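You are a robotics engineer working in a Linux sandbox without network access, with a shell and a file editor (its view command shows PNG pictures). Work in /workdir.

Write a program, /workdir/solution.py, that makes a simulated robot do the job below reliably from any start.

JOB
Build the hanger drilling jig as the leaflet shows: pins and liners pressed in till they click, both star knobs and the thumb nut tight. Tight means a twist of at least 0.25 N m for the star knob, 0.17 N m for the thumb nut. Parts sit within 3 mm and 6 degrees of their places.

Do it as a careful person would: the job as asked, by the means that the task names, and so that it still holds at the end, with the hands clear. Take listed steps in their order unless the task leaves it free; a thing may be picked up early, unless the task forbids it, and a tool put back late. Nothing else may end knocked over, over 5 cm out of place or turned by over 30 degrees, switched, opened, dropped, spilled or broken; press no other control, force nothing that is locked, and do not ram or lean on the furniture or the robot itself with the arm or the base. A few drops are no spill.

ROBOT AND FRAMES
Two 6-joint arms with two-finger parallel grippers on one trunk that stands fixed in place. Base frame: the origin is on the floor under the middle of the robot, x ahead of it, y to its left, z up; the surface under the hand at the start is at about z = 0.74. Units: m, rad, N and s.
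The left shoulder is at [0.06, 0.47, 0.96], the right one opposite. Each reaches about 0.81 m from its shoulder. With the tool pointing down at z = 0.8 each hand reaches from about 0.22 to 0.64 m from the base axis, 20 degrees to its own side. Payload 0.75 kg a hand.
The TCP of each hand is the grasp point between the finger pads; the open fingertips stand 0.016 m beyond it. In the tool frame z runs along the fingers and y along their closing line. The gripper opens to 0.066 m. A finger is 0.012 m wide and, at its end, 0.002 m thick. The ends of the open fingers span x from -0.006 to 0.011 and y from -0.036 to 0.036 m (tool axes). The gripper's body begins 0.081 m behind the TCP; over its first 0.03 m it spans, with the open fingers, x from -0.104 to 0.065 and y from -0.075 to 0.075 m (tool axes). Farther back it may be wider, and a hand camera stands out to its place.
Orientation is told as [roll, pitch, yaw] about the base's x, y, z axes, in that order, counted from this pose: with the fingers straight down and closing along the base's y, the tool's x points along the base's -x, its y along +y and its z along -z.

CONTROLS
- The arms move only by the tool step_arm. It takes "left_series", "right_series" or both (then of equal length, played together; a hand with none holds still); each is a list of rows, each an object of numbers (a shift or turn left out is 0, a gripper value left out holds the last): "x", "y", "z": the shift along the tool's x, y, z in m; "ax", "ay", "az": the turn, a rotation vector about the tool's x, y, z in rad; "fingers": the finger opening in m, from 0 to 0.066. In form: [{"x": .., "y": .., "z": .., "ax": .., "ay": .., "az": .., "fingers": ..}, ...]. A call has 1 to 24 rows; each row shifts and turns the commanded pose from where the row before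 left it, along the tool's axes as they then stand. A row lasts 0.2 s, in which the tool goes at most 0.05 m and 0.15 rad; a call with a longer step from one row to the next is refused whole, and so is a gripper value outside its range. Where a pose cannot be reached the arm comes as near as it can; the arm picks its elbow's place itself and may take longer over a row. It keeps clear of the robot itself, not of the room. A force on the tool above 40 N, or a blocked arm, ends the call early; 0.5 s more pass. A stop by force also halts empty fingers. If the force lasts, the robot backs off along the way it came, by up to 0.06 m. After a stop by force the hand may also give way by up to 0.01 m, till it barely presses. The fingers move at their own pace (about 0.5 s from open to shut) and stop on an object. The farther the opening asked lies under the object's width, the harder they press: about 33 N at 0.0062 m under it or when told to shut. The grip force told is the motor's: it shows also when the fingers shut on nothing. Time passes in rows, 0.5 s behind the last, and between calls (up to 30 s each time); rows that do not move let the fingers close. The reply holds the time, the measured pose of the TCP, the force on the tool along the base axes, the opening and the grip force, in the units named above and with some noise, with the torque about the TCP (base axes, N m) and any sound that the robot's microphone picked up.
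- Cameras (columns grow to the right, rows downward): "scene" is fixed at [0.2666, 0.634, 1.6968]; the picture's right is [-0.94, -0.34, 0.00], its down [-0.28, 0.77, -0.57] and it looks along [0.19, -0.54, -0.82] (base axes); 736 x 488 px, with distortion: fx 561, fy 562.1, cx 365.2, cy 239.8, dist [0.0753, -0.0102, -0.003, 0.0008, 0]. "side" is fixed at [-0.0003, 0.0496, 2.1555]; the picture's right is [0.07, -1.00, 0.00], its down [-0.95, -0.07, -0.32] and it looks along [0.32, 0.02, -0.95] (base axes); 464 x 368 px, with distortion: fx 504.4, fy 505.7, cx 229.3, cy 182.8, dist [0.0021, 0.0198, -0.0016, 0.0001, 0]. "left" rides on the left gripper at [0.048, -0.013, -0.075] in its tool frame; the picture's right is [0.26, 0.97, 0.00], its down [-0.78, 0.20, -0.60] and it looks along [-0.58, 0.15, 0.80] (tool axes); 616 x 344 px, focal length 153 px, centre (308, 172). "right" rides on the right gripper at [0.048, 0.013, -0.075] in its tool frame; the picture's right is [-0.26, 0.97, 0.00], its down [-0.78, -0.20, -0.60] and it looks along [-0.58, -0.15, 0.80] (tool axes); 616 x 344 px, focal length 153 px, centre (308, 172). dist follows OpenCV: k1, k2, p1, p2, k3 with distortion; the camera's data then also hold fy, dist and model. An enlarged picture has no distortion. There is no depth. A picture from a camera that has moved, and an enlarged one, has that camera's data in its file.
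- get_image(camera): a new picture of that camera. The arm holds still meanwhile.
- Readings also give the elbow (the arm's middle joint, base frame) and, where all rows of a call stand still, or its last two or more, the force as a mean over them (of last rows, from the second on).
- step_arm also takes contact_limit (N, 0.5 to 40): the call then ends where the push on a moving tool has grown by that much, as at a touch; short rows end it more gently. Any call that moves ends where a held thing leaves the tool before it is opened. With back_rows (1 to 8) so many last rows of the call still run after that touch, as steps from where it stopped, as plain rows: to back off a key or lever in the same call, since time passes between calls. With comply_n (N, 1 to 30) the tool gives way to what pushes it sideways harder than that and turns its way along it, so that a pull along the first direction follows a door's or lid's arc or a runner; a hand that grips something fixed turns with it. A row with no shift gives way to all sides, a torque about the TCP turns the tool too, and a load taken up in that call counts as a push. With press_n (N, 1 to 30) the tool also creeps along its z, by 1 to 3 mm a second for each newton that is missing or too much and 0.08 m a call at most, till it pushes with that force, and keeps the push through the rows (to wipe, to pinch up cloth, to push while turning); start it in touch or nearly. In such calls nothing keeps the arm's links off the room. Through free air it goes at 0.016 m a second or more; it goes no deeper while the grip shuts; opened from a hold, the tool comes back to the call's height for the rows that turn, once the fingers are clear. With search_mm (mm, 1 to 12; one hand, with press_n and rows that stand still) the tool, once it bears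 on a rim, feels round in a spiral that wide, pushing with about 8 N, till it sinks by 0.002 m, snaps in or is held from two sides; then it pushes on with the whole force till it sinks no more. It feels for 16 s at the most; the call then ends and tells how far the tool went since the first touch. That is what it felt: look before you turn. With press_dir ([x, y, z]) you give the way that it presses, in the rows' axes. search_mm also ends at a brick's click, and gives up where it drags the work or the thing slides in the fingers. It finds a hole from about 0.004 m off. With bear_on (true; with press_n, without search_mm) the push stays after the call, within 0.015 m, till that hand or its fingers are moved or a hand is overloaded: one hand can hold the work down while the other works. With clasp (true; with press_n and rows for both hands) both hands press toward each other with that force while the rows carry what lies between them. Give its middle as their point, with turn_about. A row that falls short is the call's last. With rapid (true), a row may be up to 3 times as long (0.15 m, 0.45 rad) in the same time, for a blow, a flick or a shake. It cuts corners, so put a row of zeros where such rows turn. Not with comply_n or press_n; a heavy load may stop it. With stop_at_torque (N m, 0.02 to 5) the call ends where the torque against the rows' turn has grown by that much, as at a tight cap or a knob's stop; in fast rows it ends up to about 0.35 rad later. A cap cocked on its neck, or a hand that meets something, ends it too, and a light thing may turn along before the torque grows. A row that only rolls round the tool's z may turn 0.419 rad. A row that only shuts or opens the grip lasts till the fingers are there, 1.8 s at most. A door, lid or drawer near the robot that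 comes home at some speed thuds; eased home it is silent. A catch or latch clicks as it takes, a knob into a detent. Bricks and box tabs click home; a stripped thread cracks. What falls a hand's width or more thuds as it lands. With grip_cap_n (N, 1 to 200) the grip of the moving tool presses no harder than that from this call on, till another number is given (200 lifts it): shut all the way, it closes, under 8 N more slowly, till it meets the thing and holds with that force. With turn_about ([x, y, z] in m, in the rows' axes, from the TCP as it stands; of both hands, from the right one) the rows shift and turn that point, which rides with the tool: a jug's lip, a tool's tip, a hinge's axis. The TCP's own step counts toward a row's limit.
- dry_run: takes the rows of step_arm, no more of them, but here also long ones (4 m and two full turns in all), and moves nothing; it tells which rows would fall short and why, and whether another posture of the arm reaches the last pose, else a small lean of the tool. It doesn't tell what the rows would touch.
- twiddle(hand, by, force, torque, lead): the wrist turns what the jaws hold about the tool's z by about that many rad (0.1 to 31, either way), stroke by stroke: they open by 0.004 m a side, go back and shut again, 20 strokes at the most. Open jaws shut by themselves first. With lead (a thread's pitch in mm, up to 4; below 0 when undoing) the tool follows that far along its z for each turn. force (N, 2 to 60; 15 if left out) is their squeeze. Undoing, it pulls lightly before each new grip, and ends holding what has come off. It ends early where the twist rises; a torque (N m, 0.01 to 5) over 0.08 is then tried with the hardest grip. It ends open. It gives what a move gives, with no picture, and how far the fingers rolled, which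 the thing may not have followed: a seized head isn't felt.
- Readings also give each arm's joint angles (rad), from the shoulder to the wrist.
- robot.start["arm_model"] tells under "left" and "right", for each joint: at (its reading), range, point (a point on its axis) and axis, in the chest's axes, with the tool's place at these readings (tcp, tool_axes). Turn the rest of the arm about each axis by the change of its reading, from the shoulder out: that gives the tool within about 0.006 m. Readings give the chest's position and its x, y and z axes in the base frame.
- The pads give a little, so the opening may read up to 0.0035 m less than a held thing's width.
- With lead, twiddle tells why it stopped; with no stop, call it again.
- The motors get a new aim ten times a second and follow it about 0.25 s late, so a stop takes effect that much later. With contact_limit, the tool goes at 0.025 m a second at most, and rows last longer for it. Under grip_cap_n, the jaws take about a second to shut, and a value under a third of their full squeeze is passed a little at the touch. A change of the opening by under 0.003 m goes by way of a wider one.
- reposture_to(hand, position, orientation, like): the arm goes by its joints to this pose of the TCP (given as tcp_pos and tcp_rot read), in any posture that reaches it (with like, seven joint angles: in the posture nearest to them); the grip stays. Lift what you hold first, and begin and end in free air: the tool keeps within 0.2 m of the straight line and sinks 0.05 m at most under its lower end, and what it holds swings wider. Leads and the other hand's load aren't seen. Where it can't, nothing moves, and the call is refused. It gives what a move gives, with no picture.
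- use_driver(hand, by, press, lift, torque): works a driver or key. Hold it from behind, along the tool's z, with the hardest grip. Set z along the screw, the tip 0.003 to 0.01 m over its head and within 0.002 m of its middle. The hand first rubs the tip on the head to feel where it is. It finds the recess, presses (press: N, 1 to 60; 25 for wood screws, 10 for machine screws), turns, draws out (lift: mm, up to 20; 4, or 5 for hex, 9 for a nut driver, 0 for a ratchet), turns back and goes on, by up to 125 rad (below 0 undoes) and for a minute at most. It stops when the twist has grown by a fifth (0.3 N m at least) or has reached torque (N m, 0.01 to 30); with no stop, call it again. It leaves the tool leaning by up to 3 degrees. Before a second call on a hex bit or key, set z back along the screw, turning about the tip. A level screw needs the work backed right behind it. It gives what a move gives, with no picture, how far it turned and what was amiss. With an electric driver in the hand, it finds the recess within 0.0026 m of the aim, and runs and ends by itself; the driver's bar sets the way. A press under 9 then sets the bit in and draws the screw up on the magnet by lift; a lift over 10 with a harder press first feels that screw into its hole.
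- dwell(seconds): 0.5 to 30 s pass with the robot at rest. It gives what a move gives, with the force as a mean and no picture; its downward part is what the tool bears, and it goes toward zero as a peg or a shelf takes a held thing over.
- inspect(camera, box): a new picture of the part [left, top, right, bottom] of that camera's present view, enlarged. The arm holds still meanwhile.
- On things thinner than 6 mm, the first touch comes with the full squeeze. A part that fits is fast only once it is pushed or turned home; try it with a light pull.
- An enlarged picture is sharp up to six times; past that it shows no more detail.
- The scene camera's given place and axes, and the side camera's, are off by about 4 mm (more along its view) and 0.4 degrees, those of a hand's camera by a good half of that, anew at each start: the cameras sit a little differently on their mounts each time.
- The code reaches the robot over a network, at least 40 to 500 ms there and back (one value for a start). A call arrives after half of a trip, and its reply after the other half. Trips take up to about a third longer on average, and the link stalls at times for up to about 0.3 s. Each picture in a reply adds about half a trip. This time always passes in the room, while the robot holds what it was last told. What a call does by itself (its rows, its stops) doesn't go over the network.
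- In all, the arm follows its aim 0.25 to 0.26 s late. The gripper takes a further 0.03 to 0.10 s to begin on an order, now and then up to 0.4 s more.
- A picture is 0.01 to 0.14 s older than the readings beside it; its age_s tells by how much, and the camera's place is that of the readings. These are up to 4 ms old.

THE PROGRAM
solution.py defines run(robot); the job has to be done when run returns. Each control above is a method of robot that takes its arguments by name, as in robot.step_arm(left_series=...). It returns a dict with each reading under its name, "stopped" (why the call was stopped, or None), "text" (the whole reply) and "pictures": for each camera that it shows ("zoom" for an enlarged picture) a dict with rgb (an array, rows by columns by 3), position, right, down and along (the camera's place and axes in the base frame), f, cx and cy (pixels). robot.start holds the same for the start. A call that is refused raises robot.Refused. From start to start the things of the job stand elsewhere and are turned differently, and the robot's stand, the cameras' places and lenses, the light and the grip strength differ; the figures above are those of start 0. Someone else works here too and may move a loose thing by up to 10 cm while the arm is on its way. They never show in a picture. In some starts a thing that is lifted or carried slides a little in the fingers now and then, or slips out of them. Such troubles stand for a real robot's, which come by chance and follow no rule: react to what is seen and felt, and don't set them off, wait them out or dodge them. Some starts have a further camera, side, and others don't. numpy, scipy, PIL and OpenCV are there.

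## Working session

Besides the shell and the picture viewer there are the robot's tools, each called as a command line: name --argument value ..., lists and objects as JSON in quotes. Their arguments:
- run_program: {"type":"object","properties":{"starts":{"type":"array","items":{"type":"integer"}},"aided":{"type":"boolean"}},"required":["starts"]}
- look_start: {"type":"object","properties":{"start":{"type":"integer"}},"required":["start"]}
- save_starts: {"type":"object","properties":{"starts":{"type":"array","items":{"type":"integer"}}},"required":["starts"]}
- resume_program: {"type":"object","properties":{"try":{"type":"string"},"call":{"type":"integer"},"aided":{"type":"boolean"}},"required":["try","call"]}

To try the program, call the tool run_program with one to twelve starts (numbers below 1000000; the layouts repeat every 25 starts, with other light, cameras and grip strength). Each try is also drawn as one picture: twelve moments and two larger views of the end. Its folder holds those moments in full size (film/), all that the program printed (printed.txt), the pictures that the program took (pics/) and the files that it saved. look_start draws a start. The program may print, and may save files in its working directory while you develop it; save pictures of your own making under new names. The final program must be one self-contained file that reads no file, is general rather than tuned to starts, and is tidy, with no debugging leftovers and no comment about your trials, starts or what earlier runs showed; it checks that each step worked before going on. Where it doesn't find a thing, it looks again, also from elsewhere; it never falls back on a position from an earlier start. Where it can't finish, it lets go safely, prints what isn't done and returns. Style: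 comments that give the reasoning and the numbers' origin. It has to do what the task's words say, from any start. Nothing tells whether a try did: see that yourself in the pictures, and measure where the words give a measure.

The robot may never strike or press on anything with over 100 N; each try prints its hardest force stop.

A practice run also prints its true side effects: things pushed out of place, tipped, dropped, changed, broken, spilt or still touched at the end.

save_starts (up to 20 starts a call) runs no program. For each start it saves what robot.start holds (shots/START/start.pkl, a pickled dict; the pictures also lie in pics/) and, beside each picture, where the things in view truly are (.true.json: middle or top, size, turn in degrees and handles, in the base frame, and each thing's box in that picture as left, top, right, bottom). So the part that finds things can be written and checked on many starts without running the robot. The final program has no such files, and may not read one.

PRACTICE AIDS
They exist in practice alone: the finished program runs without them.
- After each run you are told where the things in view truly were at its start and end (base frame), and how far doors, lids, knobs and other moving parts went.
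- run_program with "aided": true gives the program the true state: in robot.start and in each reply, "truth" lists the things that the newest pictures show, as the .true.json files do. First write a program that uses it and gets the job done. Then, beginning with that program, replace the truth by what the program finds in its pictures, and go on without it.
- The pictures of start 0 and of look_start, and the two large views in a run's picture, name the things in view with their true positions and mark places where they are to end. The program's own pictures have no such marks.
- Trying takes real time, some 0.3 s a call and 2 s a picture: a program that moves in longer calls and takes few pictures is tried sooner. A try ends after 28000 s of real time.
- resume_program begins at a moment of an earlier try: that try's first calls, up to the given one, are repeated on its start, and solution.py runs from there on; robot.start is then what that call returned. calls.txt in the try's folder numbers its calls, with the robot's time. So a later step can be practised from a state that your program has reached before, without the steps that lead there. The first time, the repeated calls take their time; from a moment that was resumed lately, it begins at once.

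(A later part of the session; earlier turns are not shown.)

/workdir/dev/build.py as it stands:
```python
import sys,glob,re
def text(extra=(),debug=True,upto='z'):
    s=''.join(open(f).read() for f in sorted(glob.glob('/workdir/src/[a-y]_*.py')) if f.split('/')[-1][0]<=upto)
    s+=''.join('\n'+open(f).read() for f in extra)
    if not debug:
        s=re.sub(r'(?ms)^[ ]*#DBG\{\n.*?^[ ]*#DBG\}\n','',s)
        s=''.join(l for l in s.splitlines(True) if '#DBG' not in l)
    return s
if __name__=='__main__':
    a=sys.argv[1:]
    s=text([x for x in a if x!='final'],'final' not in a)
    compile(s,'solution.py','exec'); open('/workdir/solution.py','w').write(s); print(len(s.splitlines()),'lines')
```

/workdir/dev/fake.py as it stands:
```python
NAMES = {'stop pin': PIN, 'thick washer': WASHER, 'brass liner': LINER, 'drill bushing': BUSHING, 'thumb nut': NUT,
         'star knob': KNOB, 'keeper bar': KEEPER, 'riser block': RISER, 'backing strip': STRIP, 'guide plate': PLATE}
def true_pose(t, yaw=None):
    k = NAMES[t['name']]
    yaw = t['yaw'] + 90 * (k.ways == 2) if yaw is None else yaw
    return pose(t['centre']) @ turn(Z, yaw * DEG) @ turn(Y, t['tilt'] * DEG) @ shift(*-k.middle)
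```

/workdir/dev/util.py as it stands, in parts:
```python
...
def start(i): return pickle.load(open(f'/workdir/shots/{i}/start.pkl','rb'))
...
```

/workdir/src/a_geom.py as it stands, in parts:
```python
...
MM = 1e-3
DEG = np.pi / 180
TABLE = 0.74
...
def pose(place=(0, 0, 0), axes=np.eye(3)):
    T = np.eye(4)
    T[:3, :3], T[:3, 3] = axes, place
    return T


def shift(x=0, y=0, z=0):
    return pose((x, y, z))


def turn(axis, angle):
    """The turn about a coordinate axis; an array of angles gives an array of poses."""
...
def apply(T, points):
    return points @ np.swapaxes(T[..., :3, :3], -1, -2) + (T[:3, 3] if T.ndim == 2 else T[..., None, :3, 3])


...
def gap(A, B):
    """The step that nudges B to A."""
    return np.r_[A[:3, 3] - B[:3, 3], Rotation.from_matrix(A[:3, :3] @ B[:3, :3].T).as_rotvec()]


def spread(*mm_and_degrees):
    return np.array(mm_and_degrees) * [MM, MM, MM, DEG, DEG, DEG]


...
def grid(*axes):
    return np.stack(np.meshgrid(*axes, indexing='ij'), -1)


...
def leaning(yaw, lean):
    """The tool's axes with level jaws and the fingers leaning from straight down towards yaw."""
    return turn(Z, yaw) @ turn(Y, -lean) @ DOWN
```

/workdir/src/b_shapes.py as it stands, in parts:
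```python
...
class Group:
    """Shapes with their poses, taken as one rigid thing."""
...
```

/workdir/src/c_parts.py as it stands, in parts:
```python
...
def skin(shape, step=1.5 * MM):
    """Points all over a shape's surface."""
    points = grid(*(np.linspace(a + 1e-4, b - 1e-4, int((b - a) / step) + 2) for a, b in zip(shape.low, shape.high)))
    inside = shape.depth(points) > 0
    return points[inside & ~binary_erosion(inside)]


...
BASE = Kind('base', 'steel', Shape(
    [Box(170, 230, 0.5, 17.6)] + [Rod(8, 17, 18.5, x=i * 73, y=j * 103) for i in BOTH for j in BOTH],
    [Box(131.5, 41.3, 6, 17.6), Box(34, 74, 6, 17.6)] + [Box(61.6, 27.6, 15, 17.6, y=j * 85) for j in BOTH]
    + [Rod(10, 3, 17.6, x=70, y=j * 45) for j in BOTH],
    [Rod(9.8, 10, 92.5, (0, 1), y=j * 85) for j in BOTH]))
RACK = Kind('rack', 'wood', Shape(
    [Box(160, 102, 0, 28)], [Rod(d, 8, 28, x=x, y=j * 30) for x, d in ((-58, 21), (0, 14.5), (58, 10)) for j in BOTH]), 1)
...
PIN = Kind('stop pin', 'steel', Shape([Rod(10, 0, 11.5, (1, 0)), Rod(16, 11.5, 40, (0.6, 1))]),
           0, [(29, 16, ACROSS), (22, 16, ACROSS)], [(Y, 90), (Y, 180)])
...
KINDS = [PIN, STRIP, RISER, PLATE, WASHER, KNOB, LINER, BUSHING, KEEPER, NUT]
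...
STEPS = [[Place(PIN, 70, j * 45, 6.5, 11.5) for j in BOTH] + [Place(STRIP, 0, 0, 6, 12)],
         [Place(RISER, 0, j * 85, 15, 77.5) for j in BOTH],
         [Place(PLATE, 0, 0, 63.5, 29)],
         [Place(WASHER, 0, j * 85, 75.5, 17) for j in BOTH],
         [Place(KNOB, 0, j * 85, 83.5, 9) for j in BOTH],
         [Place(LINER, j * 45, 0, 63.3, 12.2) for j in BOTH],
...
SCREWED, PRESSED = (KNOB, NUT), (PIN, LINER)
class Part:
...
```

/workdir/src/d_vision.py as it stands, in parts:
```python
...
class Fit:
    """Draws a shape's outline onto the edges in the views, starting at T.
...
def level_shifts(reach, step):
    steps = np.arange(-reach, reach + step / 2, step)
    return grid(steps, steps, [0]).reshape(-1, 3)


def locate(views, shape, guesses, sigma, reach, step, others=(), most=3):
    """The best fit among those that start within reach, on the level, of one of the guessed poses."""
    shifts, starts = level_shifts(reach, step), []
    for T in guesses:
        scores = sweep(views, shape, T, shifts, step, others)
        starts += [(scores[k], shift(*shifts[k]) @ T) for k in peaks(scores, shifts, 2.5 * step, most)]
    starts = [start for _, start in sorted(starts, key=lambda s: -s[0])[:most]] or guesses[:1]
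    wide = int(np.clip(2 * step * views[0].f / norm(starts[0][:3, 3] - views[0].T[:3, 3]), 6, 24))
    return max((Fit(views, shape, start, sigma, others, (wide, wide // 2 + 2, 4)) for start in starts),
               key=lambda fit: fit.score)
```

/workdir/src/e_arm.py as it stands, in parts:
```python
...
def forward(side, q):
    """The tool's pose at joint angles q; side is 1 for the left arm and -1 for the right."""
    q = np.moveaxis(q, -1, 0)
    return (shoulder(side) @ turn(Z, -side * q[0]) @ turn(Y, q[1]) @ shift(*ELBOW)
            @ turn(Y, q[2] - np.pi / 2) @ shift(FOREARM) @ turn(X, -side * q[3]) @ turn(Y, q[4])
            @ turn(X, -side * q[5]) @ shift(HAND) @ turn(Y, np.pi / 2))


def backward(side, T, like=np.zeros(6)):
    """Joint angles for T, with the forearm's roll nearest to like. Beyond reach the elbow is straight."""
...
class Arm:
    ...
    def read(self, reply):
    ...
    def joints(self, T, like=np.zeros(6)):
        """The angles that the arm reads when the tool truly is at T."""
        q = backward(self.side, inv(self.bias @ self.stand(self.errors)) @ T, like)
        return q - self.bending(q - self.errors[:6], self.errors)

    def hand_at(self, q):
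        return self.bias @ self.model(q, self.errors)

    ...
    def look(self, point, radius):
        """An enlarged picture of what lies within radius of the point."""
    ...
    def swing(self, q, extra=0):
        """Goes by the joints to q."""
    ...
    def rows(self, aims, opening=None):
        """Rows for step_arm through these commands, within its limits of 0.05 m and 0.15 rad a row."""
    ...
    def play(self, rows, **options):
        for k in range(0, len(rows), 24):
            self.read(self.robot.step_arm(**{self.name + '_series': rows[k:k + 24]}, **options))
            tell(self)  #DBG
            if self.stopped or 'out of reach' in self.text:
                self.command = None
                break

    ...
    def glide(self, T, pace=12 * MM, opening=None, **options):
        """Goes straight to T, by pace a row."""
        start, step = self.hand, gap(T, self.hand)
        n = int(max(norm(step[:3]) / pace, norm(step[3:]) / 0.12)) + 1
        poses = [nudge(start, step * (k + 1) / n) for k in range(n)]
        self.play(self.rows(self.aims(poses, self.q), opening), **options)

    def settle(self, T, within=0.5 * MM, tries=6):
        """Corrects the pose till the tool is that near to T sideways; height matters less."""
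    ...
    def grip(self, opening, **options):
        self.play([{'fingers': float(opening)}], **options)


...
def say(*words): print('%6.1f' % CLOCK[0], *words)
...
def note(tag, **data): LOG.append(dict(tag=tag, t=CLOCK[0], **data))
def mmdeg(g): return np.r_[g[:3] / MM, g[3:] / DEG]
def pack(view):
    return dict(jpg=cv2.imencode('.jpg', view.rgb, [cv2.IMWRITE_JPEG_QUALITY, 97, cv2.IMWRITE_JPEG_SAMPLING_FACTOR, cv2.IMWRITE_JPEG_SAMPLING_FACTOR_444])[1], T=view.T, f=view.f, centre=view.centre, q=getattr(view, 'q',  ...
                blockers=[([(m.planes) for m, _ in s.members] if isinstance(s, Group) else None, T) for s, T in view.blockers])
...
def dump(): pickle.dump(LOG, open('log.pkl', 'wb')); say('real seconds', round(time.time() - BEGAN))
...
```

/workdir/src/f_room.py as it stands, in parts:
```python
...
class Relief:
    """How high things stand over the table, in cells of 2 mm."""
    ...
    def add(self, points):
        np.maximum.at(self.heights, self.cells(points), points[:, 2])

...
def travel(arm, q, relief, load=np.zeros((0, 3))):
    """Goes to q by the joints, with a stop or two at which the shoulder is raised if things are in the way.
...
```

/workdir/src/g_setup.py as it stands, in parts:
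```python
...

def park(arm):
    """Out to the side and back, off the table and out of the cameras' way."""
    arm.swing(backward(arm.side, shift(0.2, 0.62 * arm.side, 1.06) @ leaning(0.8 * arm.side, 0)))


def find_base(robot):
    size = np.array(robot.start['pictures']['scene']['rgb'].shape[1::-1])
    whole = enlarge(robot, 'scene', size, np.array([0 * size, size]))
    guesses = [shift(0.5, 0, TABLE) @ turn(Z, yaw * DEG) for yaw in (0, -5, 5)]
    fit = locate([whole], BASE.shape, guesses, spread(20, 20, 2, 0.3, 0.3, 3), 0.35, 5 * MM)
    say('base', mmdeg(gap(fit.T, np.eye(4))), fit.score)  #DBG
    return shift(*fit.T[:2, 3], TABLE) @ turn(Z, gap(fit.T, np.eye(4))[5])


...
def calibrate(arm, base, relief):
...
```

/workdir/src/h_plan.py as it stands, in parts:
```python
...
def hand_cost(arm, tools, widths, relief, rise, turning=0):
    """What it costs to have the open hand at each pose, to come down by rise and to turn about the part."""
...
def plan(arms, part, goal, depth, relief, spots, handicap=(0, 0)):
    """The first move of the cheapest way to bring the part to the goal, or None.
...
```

```bash
cd /workdir; python3 - <<'EOF'
s=open('/workdir/src/d_vision.py').read()
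s=s.replace('''def locate(views, shape, guesses, sigma, reach, step, others=(), most=3):
    """The best fit among those that start within reach, on the level, of one of the guessed poses."""
    shifts, starts = level_shifts(reach, step), []''','''def locate(views, shape, guesses, sigma, reach, step, others=(), most=3, axes=np.eye(3)):
    """The best fit among those that start within reach of a guessed pose, along the first two axes."""
    shifts, starts = level_shifts(reach, step) @ axes.T, []''').replace("(wide, wide // 2 + 2, 4)) for","(wide, wide // 2 + 2, 4), axes=axes) for")
open('/workdir/src/d_vision.py','w').write(s)
s=open('/workdir/src/g_setup.py').read()
a=s.index('def park(arm)'); b=s.index('def find_base')
s=s[:a]+'''def parked(arm):
    """Out to the side and back, off the table and out of the cameras' way."""
    return backward(arm.side, shift(0.22, 0.55 * arm.side, 1.04) @ leaning(0.45 * arm.side, 0))


'''+s[b:]
open('/workdir/src/g_setup.py','w').write(s)
EOF
cat > src/k_job.py <<'EOF'


# ---------------------------------------------------------------- the job

class Job:
    def __init__(self, robot):
        self.robot = robot
        self.arms = [Arm(robot, name) for name in ('left', 'right')]
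        self.parts, self.fixed, self.out = [], Relief(), None

    def set_up(self):
        for arm in self.arms:
            arm.swing(parked(arm))
        self.base = find_base(self.robot)
        self.fixed.add(apply(self.base, BASE.skin))
        for arm in self.arms:
            self.use(arm)
            calibrate(arm, self.base, self.fixed)

    def relief(self, but=None):
        relief = Relief(self.fixed.heights)
        for part in self.parts:
            if part is not but:
                relief.add(apply(part.T, part.kind.skin))
        return relief

    def around(self, point, but=None, radius=0.2):
        """The shapes that may block the sight of something at the point."""
        return [(BASE.shape, self.base)] + [(p.kind.shape, p.T) for p in self.parts
                                            if p is not but and norm(p.middle - point) < radius]

    def use(self, arm):
        """Only one arm is over the table at a time."""
        if self.out not in (None, arm):
            travel(self.out, parked(self.out), self.relief())
        self.out = arm

    def jig(self):
        return Group([(BASE.shape, np.eye(4))] + [(p.kind.shape, inv(self.base) @ p.T) for p in self.parts if p.place])

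    def pick(self, part, move):
        arm, kind, relief = move.arm, part.kind, self.relief()
        self.use(arm)
        travel(arm, arm.joints(shift(z=HOVER) @ move.tool), relief)
        view = arm.look(part.middle, kind.radius + 12 * MM)
        fit = locate([view], kind.shape, [part.T], spread(5, 5, 1, 0.5, 0.5, 5), 12 * MM, 2 * MM, self.around(part.middle, part))
        say('pick', kind.name, arm.name, 'lean', round(np.arcsin(-move.tool[2, 0]) / DEG), 'q', arm.q, 'seen', mmdeg(gap(fit.T, part.T)), '%.2f' % fit.score)  #DBG
        note('pick', kind=kind.name, view=pack(view), T=fit.T, was=part.T)  #DBG
        tool, part.T = fit.T @ inv(part.T) @ move.tool, fit.T
        arm.glide(shift(z=3 * MM) @ tool, opening=move.width + SLACK)
        arm.settle(tool, 0.7 * MM)
        arm.grip(0)
        say('  gripped', round(arm.opening / MM, 1), arm.reply[arm.name + '_grip_force'], 'off', mmdeg(gap(arm.hand, tool)))  #DBG
        held = inv(tool) @ part.T
        arm.glide(shift(z=HOVER) @ tool, pace=15 * MM)
        return held

    def inspect_held(self, arm, part, held):
        kind, hand = part.kind, arm.hand
        view = arm.look(apply(hand @ held, kind.middle), kind.radius + 4 * MM)
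        hand = arm.hand_at(view.q)
        fit = locate([view], kind.shape, [hand @ held], spread(3, 3, 1.5, 2, 2, 5), 4 * MM, MM, axes=hand[:3, [0, 2, 1]])
        say('  held', mmdeg(gap(inv(hand) @ fit.T, held)), '%.2f' % fit.score, fit.count, 'opening', round(arm.opening / MM, 1))  #DBG
        note('held', kind=kind.name, view=pack(view), T=fit.T, was=hand @ held)  #DBG
        return inv(hand) @ fit.T

    def sight_jig(self, arm, point, others):
        """Shifts the arm's model by what it is off just here."""
        view = arm.look(point, 0.09)
        fit = Fit([view], self.jig(), self.base, spread(3, 3, 3, 0.4, 0.4, 0.4), others, (12, 6, 4))
        say('  jig', mmdeg(gap(fit.T @ inv(self.base) @ pose(point), pose(point))), '%.2f' % fit.score, fit.count)  #DBG
        note('jig', view=pack(view), T=fit.T)  #DBG
        if fit.score > 0.4:
            arm.bias = self.base @ inv(fit.T) @ arm.bias

    def best_tool(self, arm, part, held, target, rise, turning=0):
        """Of the part's twin poses at the target, the one that suits the arm best."""
        kind = part.kind
        twins = kind.twins if kind.ways else np.vstack([turn(Z, a * DEG) @ kind.twins for a in (0, 5, 10)])
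        poses = target @ twins
        widths = np.full(len(poses), arm.opening)
        cost = hand_cost(arm, poses @ inv(held), widths, self.relief(part), rise, turning)
        say('  place cost %.1f' % cost.min())  #DBG
        return poses[cost.argmin()]

    def bring(self, arm, part, held, target, height):
        load = apply(held, part.kind.skin[::len(part.kind.skin) // 300 + 1])
        travel(arm, arm.joints(shift(z=height) @ target @ inv(held)), self.relief(part), load)

    def line_up(self, arm, part, held, place):
        goal = self.base @ place.T
        goal = self.best_tool(arm, part, held, goal, place.depth + 8 * MM, STROKE * (part.kind in SCREWED))
        self.bring(arm, part, held, goal, place.depth + 14 * MM)
        held = self.inspect_held(arm, part, held)
        self.sight_jig(arm, goal[:3, 3], [(part.kind.shape, arm.hand @ held)])
        arm.settle(shift(z=place.depth + 3 * MM) @ goal @ inv(held), 0.4 * MM)
        say('  lined up', mmdeg(gap(arm.hand @ held, goal)))  #DBG
        return goal, held
EOF
cat > dev/common.py <<'EOF'
def aided_parts(job):
    things = {(t['name'], tuple(t['centre'])): t for t in job.robot.start['truth']}
    off = sum(a.errors[6:9] for a in job.arms) / 2 * [1, 1, 0]
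    job.parts = [Part(NAMES[t['name']], shift(*off) @ true_pose(t)) for t in things.values()]
    job.fixed.add(apply(shift(y=-.23) @ job.base, RACK.skin))
    job.fixed.heights[int((job.base[0, 3] + .2 - .1) / .002):] = 1.0
    job.spots = grid(np.arange(.3, .48, .03), np.arange(-.2, .33, .035), [TABLE]).reshape(-1, 3)
def save(job, name, **extra):
    d = dict(base=job.base, heights=job.fixed.heights, spots=job.spots, out=job.out and job.out.name, extra=extra,
             arms=[{k: getattr(a, k) for k in ('errors', 'sightings', 'bias', 'command', 'seat')} for a in job.arms],
             parts=[(KINDS.index(p.kind), p.T, p.place and sum(STEPS, []).index(p.place)) for p in job.parts])
    pickle.dump(d, open(name + '.pkl', 'wb')); say('SAVED', name)
def restore(robot, path):
    d = pickle.load(open(path, 'rb'))
    job = Job.__new__(Job); job.robot = robot
    pics = robot.start['pictures']
    for n in ('left', 'right', 'scene'):
        if n not in pics: pics[n] = robot.get_image(camera=n)['pictures'][n]
    Job.__init__(job, robot)
    for a, s in zip(job.arms, d['arms']): a.__dict__.update(s)
    job.base, job.fixed, job.spots = d['base'], Relief(d['heights']), d['spots']
    job.out = next((a for a in job.arms if a.name == d['out']), None)
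    for k, T, pl in d['parts']:
        p = Part(KINDS[k], T); p.place = None if pl is None else sum(STEPS, [])[pl]; job.parts.append(p)
    return job, d['extra']
def nearest(job, place):
    return min((p for p in job.parts if p.kind is place.kind and not p.place), key=lambda p: norm(p.middle - (job.base @ place.T)[:3, 3]))
def show(arm, held, goal, tag=''):
    say('   ', tag, mmdeg(gap(arm.hand @ held, goal)), 'F', arm.force, 'M', arm.torque * 10, 'w %.1f' % (arm.opening / MM))
def jacobian(arm):
    T = forward(arm.side, arm.q)
    return np.array([gap(forward(arm.side, arm.q + e * 1e-6), T) / 1e-6 for e in np.eye(6)]).T
EOF
cat > dev/x2.py <<'EOF'
def run(robot):
    job = Job(robot)
    try:
        job.set_up(); aided_parts(job); save(job, 's0')
        place = STEPS[0][1]; part = min((p for p in job.parts if p.kind is PIN), key=lambda p: -p.T[1, 3])
        move = plan(job.arms, part, job.base @ place.T, place.depth, job.relief(part), job.spots); arm = move.arm
        held = job.pick(part, move)
        held = job.inspect_held(arm, part, held)
        goal, held = job.line_up(arm, part, held, place)
        save(job, 's1', goal=goal, held=held)
        for z in (11, 8, 5, 2, -1, -4):
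            arm.swing(arm.joints(shift(z=z * MM) @ goal @ inv(held), arm.q)); show(arm, held, goal, z)
        held = job.inspect_held(arm, part, held)
        K = np.array([40, 130, 100, 20, 35, 12.])
        q = arm.joints(goal @ inv(held), arm.q); base = arm.aim(q, arm.joints(shift(z=.01) @ goal @ inv(held), arm.q))
        for F in (4, 8, 12, 16, 20, 25, 0):
            aim = base + jacobian(arm).T @ [0, 0, -F, 0, 0, 0] / K
            arm.play(arm.rows([aim, aim, aim])); show(arm, held, goal, 'F%d' % F)
            note('push', aim=aim, q=arm.q, force=arm.force, torque=arm.torque, J=jacobian(arm))
        held = job.inspect_held(arm, part, held)
        arm.grip(.026); arm.glide(shift(z=.04) @ arm.hand)
        view = arm.look(goal[:3, 3] + [0, 0, .02], .035); fit = Fit([view], PIN.shape, goal, spread(2, 2, 4, 2, 2, 2), [(BASE.shape, job.base)], (16, 8, 4))
        say('end', mmdeg(gap(fit.T, goal)), fit.score); note('end', view=pack(view), T=fit.T, kind=PIN.name)
    finally:
        dump()
EOF
python3 dev/build.py dev/fake.py dev/common.py dev/x2.py
```

```text
1142 lines
```

run_program --starts '[2]' --aided true

```text
start 2: the program ran to its end; ended at 91 s after 78 calls; force stops 1, the hardest at 46 N; side effects: none; picture: runs/016_start2/film.png
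truly, at the start (base frame, m): backing strip middle [0.324, 0.209, 0.746], turned 70.0 degrees; guide plate middle [0.532, 0.259, 0.758], turned -15.0 degrees; riser block middle [0.297, 0.369, 0.764], turned -29.0 degrees; thick washer middle [0.324, -0.042, 0.744], turned 168.0 degrees; drill bushing middle [0.336, 0.109, 0.758], turned 138.0 degrees; riser block middle [0.32, 0.285, 0.764], turned -82.0 degrees; thick washer middle [0.317, -0.207, 0.744], turned -135.0 degrees; drill bushing middle [0.331, -0.272, 0.758], turned 37.0 degrees; keeper bar middle [0.398, -0.076, 0.751], turned -11.0 degrees; stop pin middle [0.382, 0.136, 0.76], turned 83.0 degrees; star knob middle [0.514, -0.273, 0.754], turned -38.0 degrees; brass liner middle [0.4, -0.178, 0.75], turned -135.0 degrees; stop pin middle [0.483, -0.071, 0.76], turned 0.0 degrees; star knob middle [0.317, 0.017, 0.754], turned 98.0 degrees; brass liner middle [0.371, 0.005, 0.75], turned -107.0 degrees; thumb nut middle [0.324, -0.131, 0.749], turned 83.0 degrees
truly, at the end (base frame, m): backing strip middle [0.324, 0.209, 0.746], turned 70.0 degrees; guide plate middle [0.532, 0.259, 0.758], turned -15.0 degrees; riser block middle [0.297, 0.369, 0.764], turned -29.0 degrees; thick washer middle [0.324, -0.042, 0.744], turned 168.0 degrees; drill bushing middle [0.336, 0.109, 0.758], turned 138.0 degrees; riser block middle [0.32, 0.285, 0.764], turned -82.0 degrees; thick washer middle [0.317, -0.207, 0.744], turned -135.0 degrees; drill bushing middle [0.331, -0.272, 0.758], turned 37.0 degrees; keeper bar middle [0.398, -0.076, 0.751], turned -11.0 degrees; stop pin middle [0.59, 0.115, 0.766], turned 132.0 degrees; star knob middle [0.514, -0.273, 0.754], turned -38.0 degrees; brass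 liner middle [0.4, -0.178, 0.75], turned -135.0 degrees; stop pin middle [0.483, -0.071, 0.76], turned 0.0 degrees; star knob middle [0.317, 0.017, 0.754], turned 98.0 degrees; brass liner middle [0.371, 0.005, 0.75], turned -107.0 degrees; thumb nut middle [0.324, -0.131, 0.749], turned 83.0 degrees
0.1 -0.1  0.2  0.1] 0.84 1252
  44.9 sight right [-0.1  0.2  0.4  0.   0.1  0.1] 0.83 1409
  47.1 sight right [-0.8  0.   0.4 -0.   0.1  0. ] 0.82 1355
  48.9 sight right [ 0.2  0.8 -0.5  0.2 -0.2  0.2] 0.83 1592
  51.4 sight right [ 0.6  0.1 -0.3  0.1 -0.1 -0.1] 0.81 1600
  51.4 errors [-23.3   0.6  -2.9  70.7 -23.3  24.7  -0.1 -12.9   0.3   2.1   0.7  -2.8   1.4  -0.5   1.    1.8   0.6   0.3  -1.3  -0.7   2. ] misfit 0.57
  51.4 SAVED s0
  56.5 pick stop pin left lean 20 q [ 0.7  0.4  1.8  0.4  0.6 -1. ] seen [-0.2 -1.7 -1.4 -0.3 -0.1  0. ] 0.65
  64.2   gripped 14.6 33.1 off [ 0.3  1.  -0.5 -0.1  0.1  0.3]
  65.6   held [-1.3  0.1 -0.8  0.4 -0.3 -0.1] 0.61 103 opening 14.6
  65.6   place cost 0.6
  68.5   held [ 0.4 -0.1 -0.4  0.1  0.  -0. ] 0.59 113 opening 14.6
  68.5   jig [ 0.1 -0.1  0.1  0.1  0.   0.1] 0.82 399
  73.9   lined up [-0.4  0.9 13.7  0.3  0.2  0.1]
  73.9 SAVED s1
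  74.7     11 [ 0.  -0.2  9.9  0.1  0.   0.1] F [ 1.3 -1.1  3.7] M [0.8 1.4 0. ] w 14.6
  75.5     8 [ 0.  -0.5  8.2 -0.  -0.1  0.1] F [-1.1  0.6  5.5] M [0.7 1.3 0.6] w 14.6
  76.3     5 [ 0.3 -0.4  7.1 -0.  -0.1  0.1] F [-1.9  0.2  7.1] M [1.3 2.5 0.6] w 14.6
  77.1     2 [ 0.2 -0.3  4.9 -0.  -0.1  0.1] F [-2.4  1.2  7.2] M [1.8 3.1 0.3] w 14.6
  77.9     -1 [ 0.6 -0.5  4.3 -0.1 -0.2  0. ] F [-3.3  1.3  9.6] M [1.4 3.1 0.5] w 14.6
  78.7     -4 [ 1.9 -1.5  3.7 -0.3 -0.5  0.1] F [-1.2  1.  10.9] M [ 2.   4.  -0.3] w 14.6
  78.7   held [ 1.   0.1 -2.  -1.  -0.3  0.4] 0.45 116 opening 14.6
  80.1     F4 [ 0.4 -0.7  3.8 -0.5 -0.4  0. ] F [-7.7  5.2 14.3] M [-0.6 -1.1  0.9] w 14.6
  81.3    >> None ['heard: snap']
  81.3     F8 [-1.4  0.3 -0.8 -0.2  0.2  0.1] F [ 4.9 -3.  18.7] M [-0.1 -0.7  0.8] w 14.6
  82.5     F12 [-1.8  0.5 -1.8 -0.1  0.3  0.1] F [ 7.4 -4.2 26.7] M [ 5.4 11.2  0. ] w 14.6
  83.8     F16 [-1.8  0.4 -2.1 -0.1  0.3  0.1] F [14.2 -9.1 32.8] M [ 6.8 17.9 -1.2] w 14.6
  85.1     F20 [-2.   0.2 -2.4 -0.1  0.3  0.1] F [ 2.4 -0.7 39.2] M [ 9.2 20.5 -1.1] w 14.6
  85.9    >> stopped in row 1 (left hand): the force on the tool passed its limit at 46 N (the readings are from after the stop); the commanded pose is now the measured one []
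  85.9     F25 [-2.4  1.1 -1.1 -0.   0.2  0.2] F [-13.3   9.2  -0.7] M [ 0.9 -0.7  1.3] w 14.6
  87.9     F0 [-2.2  0.9 -1.3 -0.1  0.3  0.2] F [-3.4  3.3  5.8] M [ 3.5  6.  -0.6] w 14.6
  87.9   held [-2.2  0.4  2.7  0.8  3.  -0.3] 0.52 106 opening 14.6
  90.5 end [-0.9  0.5 -2.9  0.9  3.6  0. ] 0.512994540626256
  90.5 real seconds 144
```

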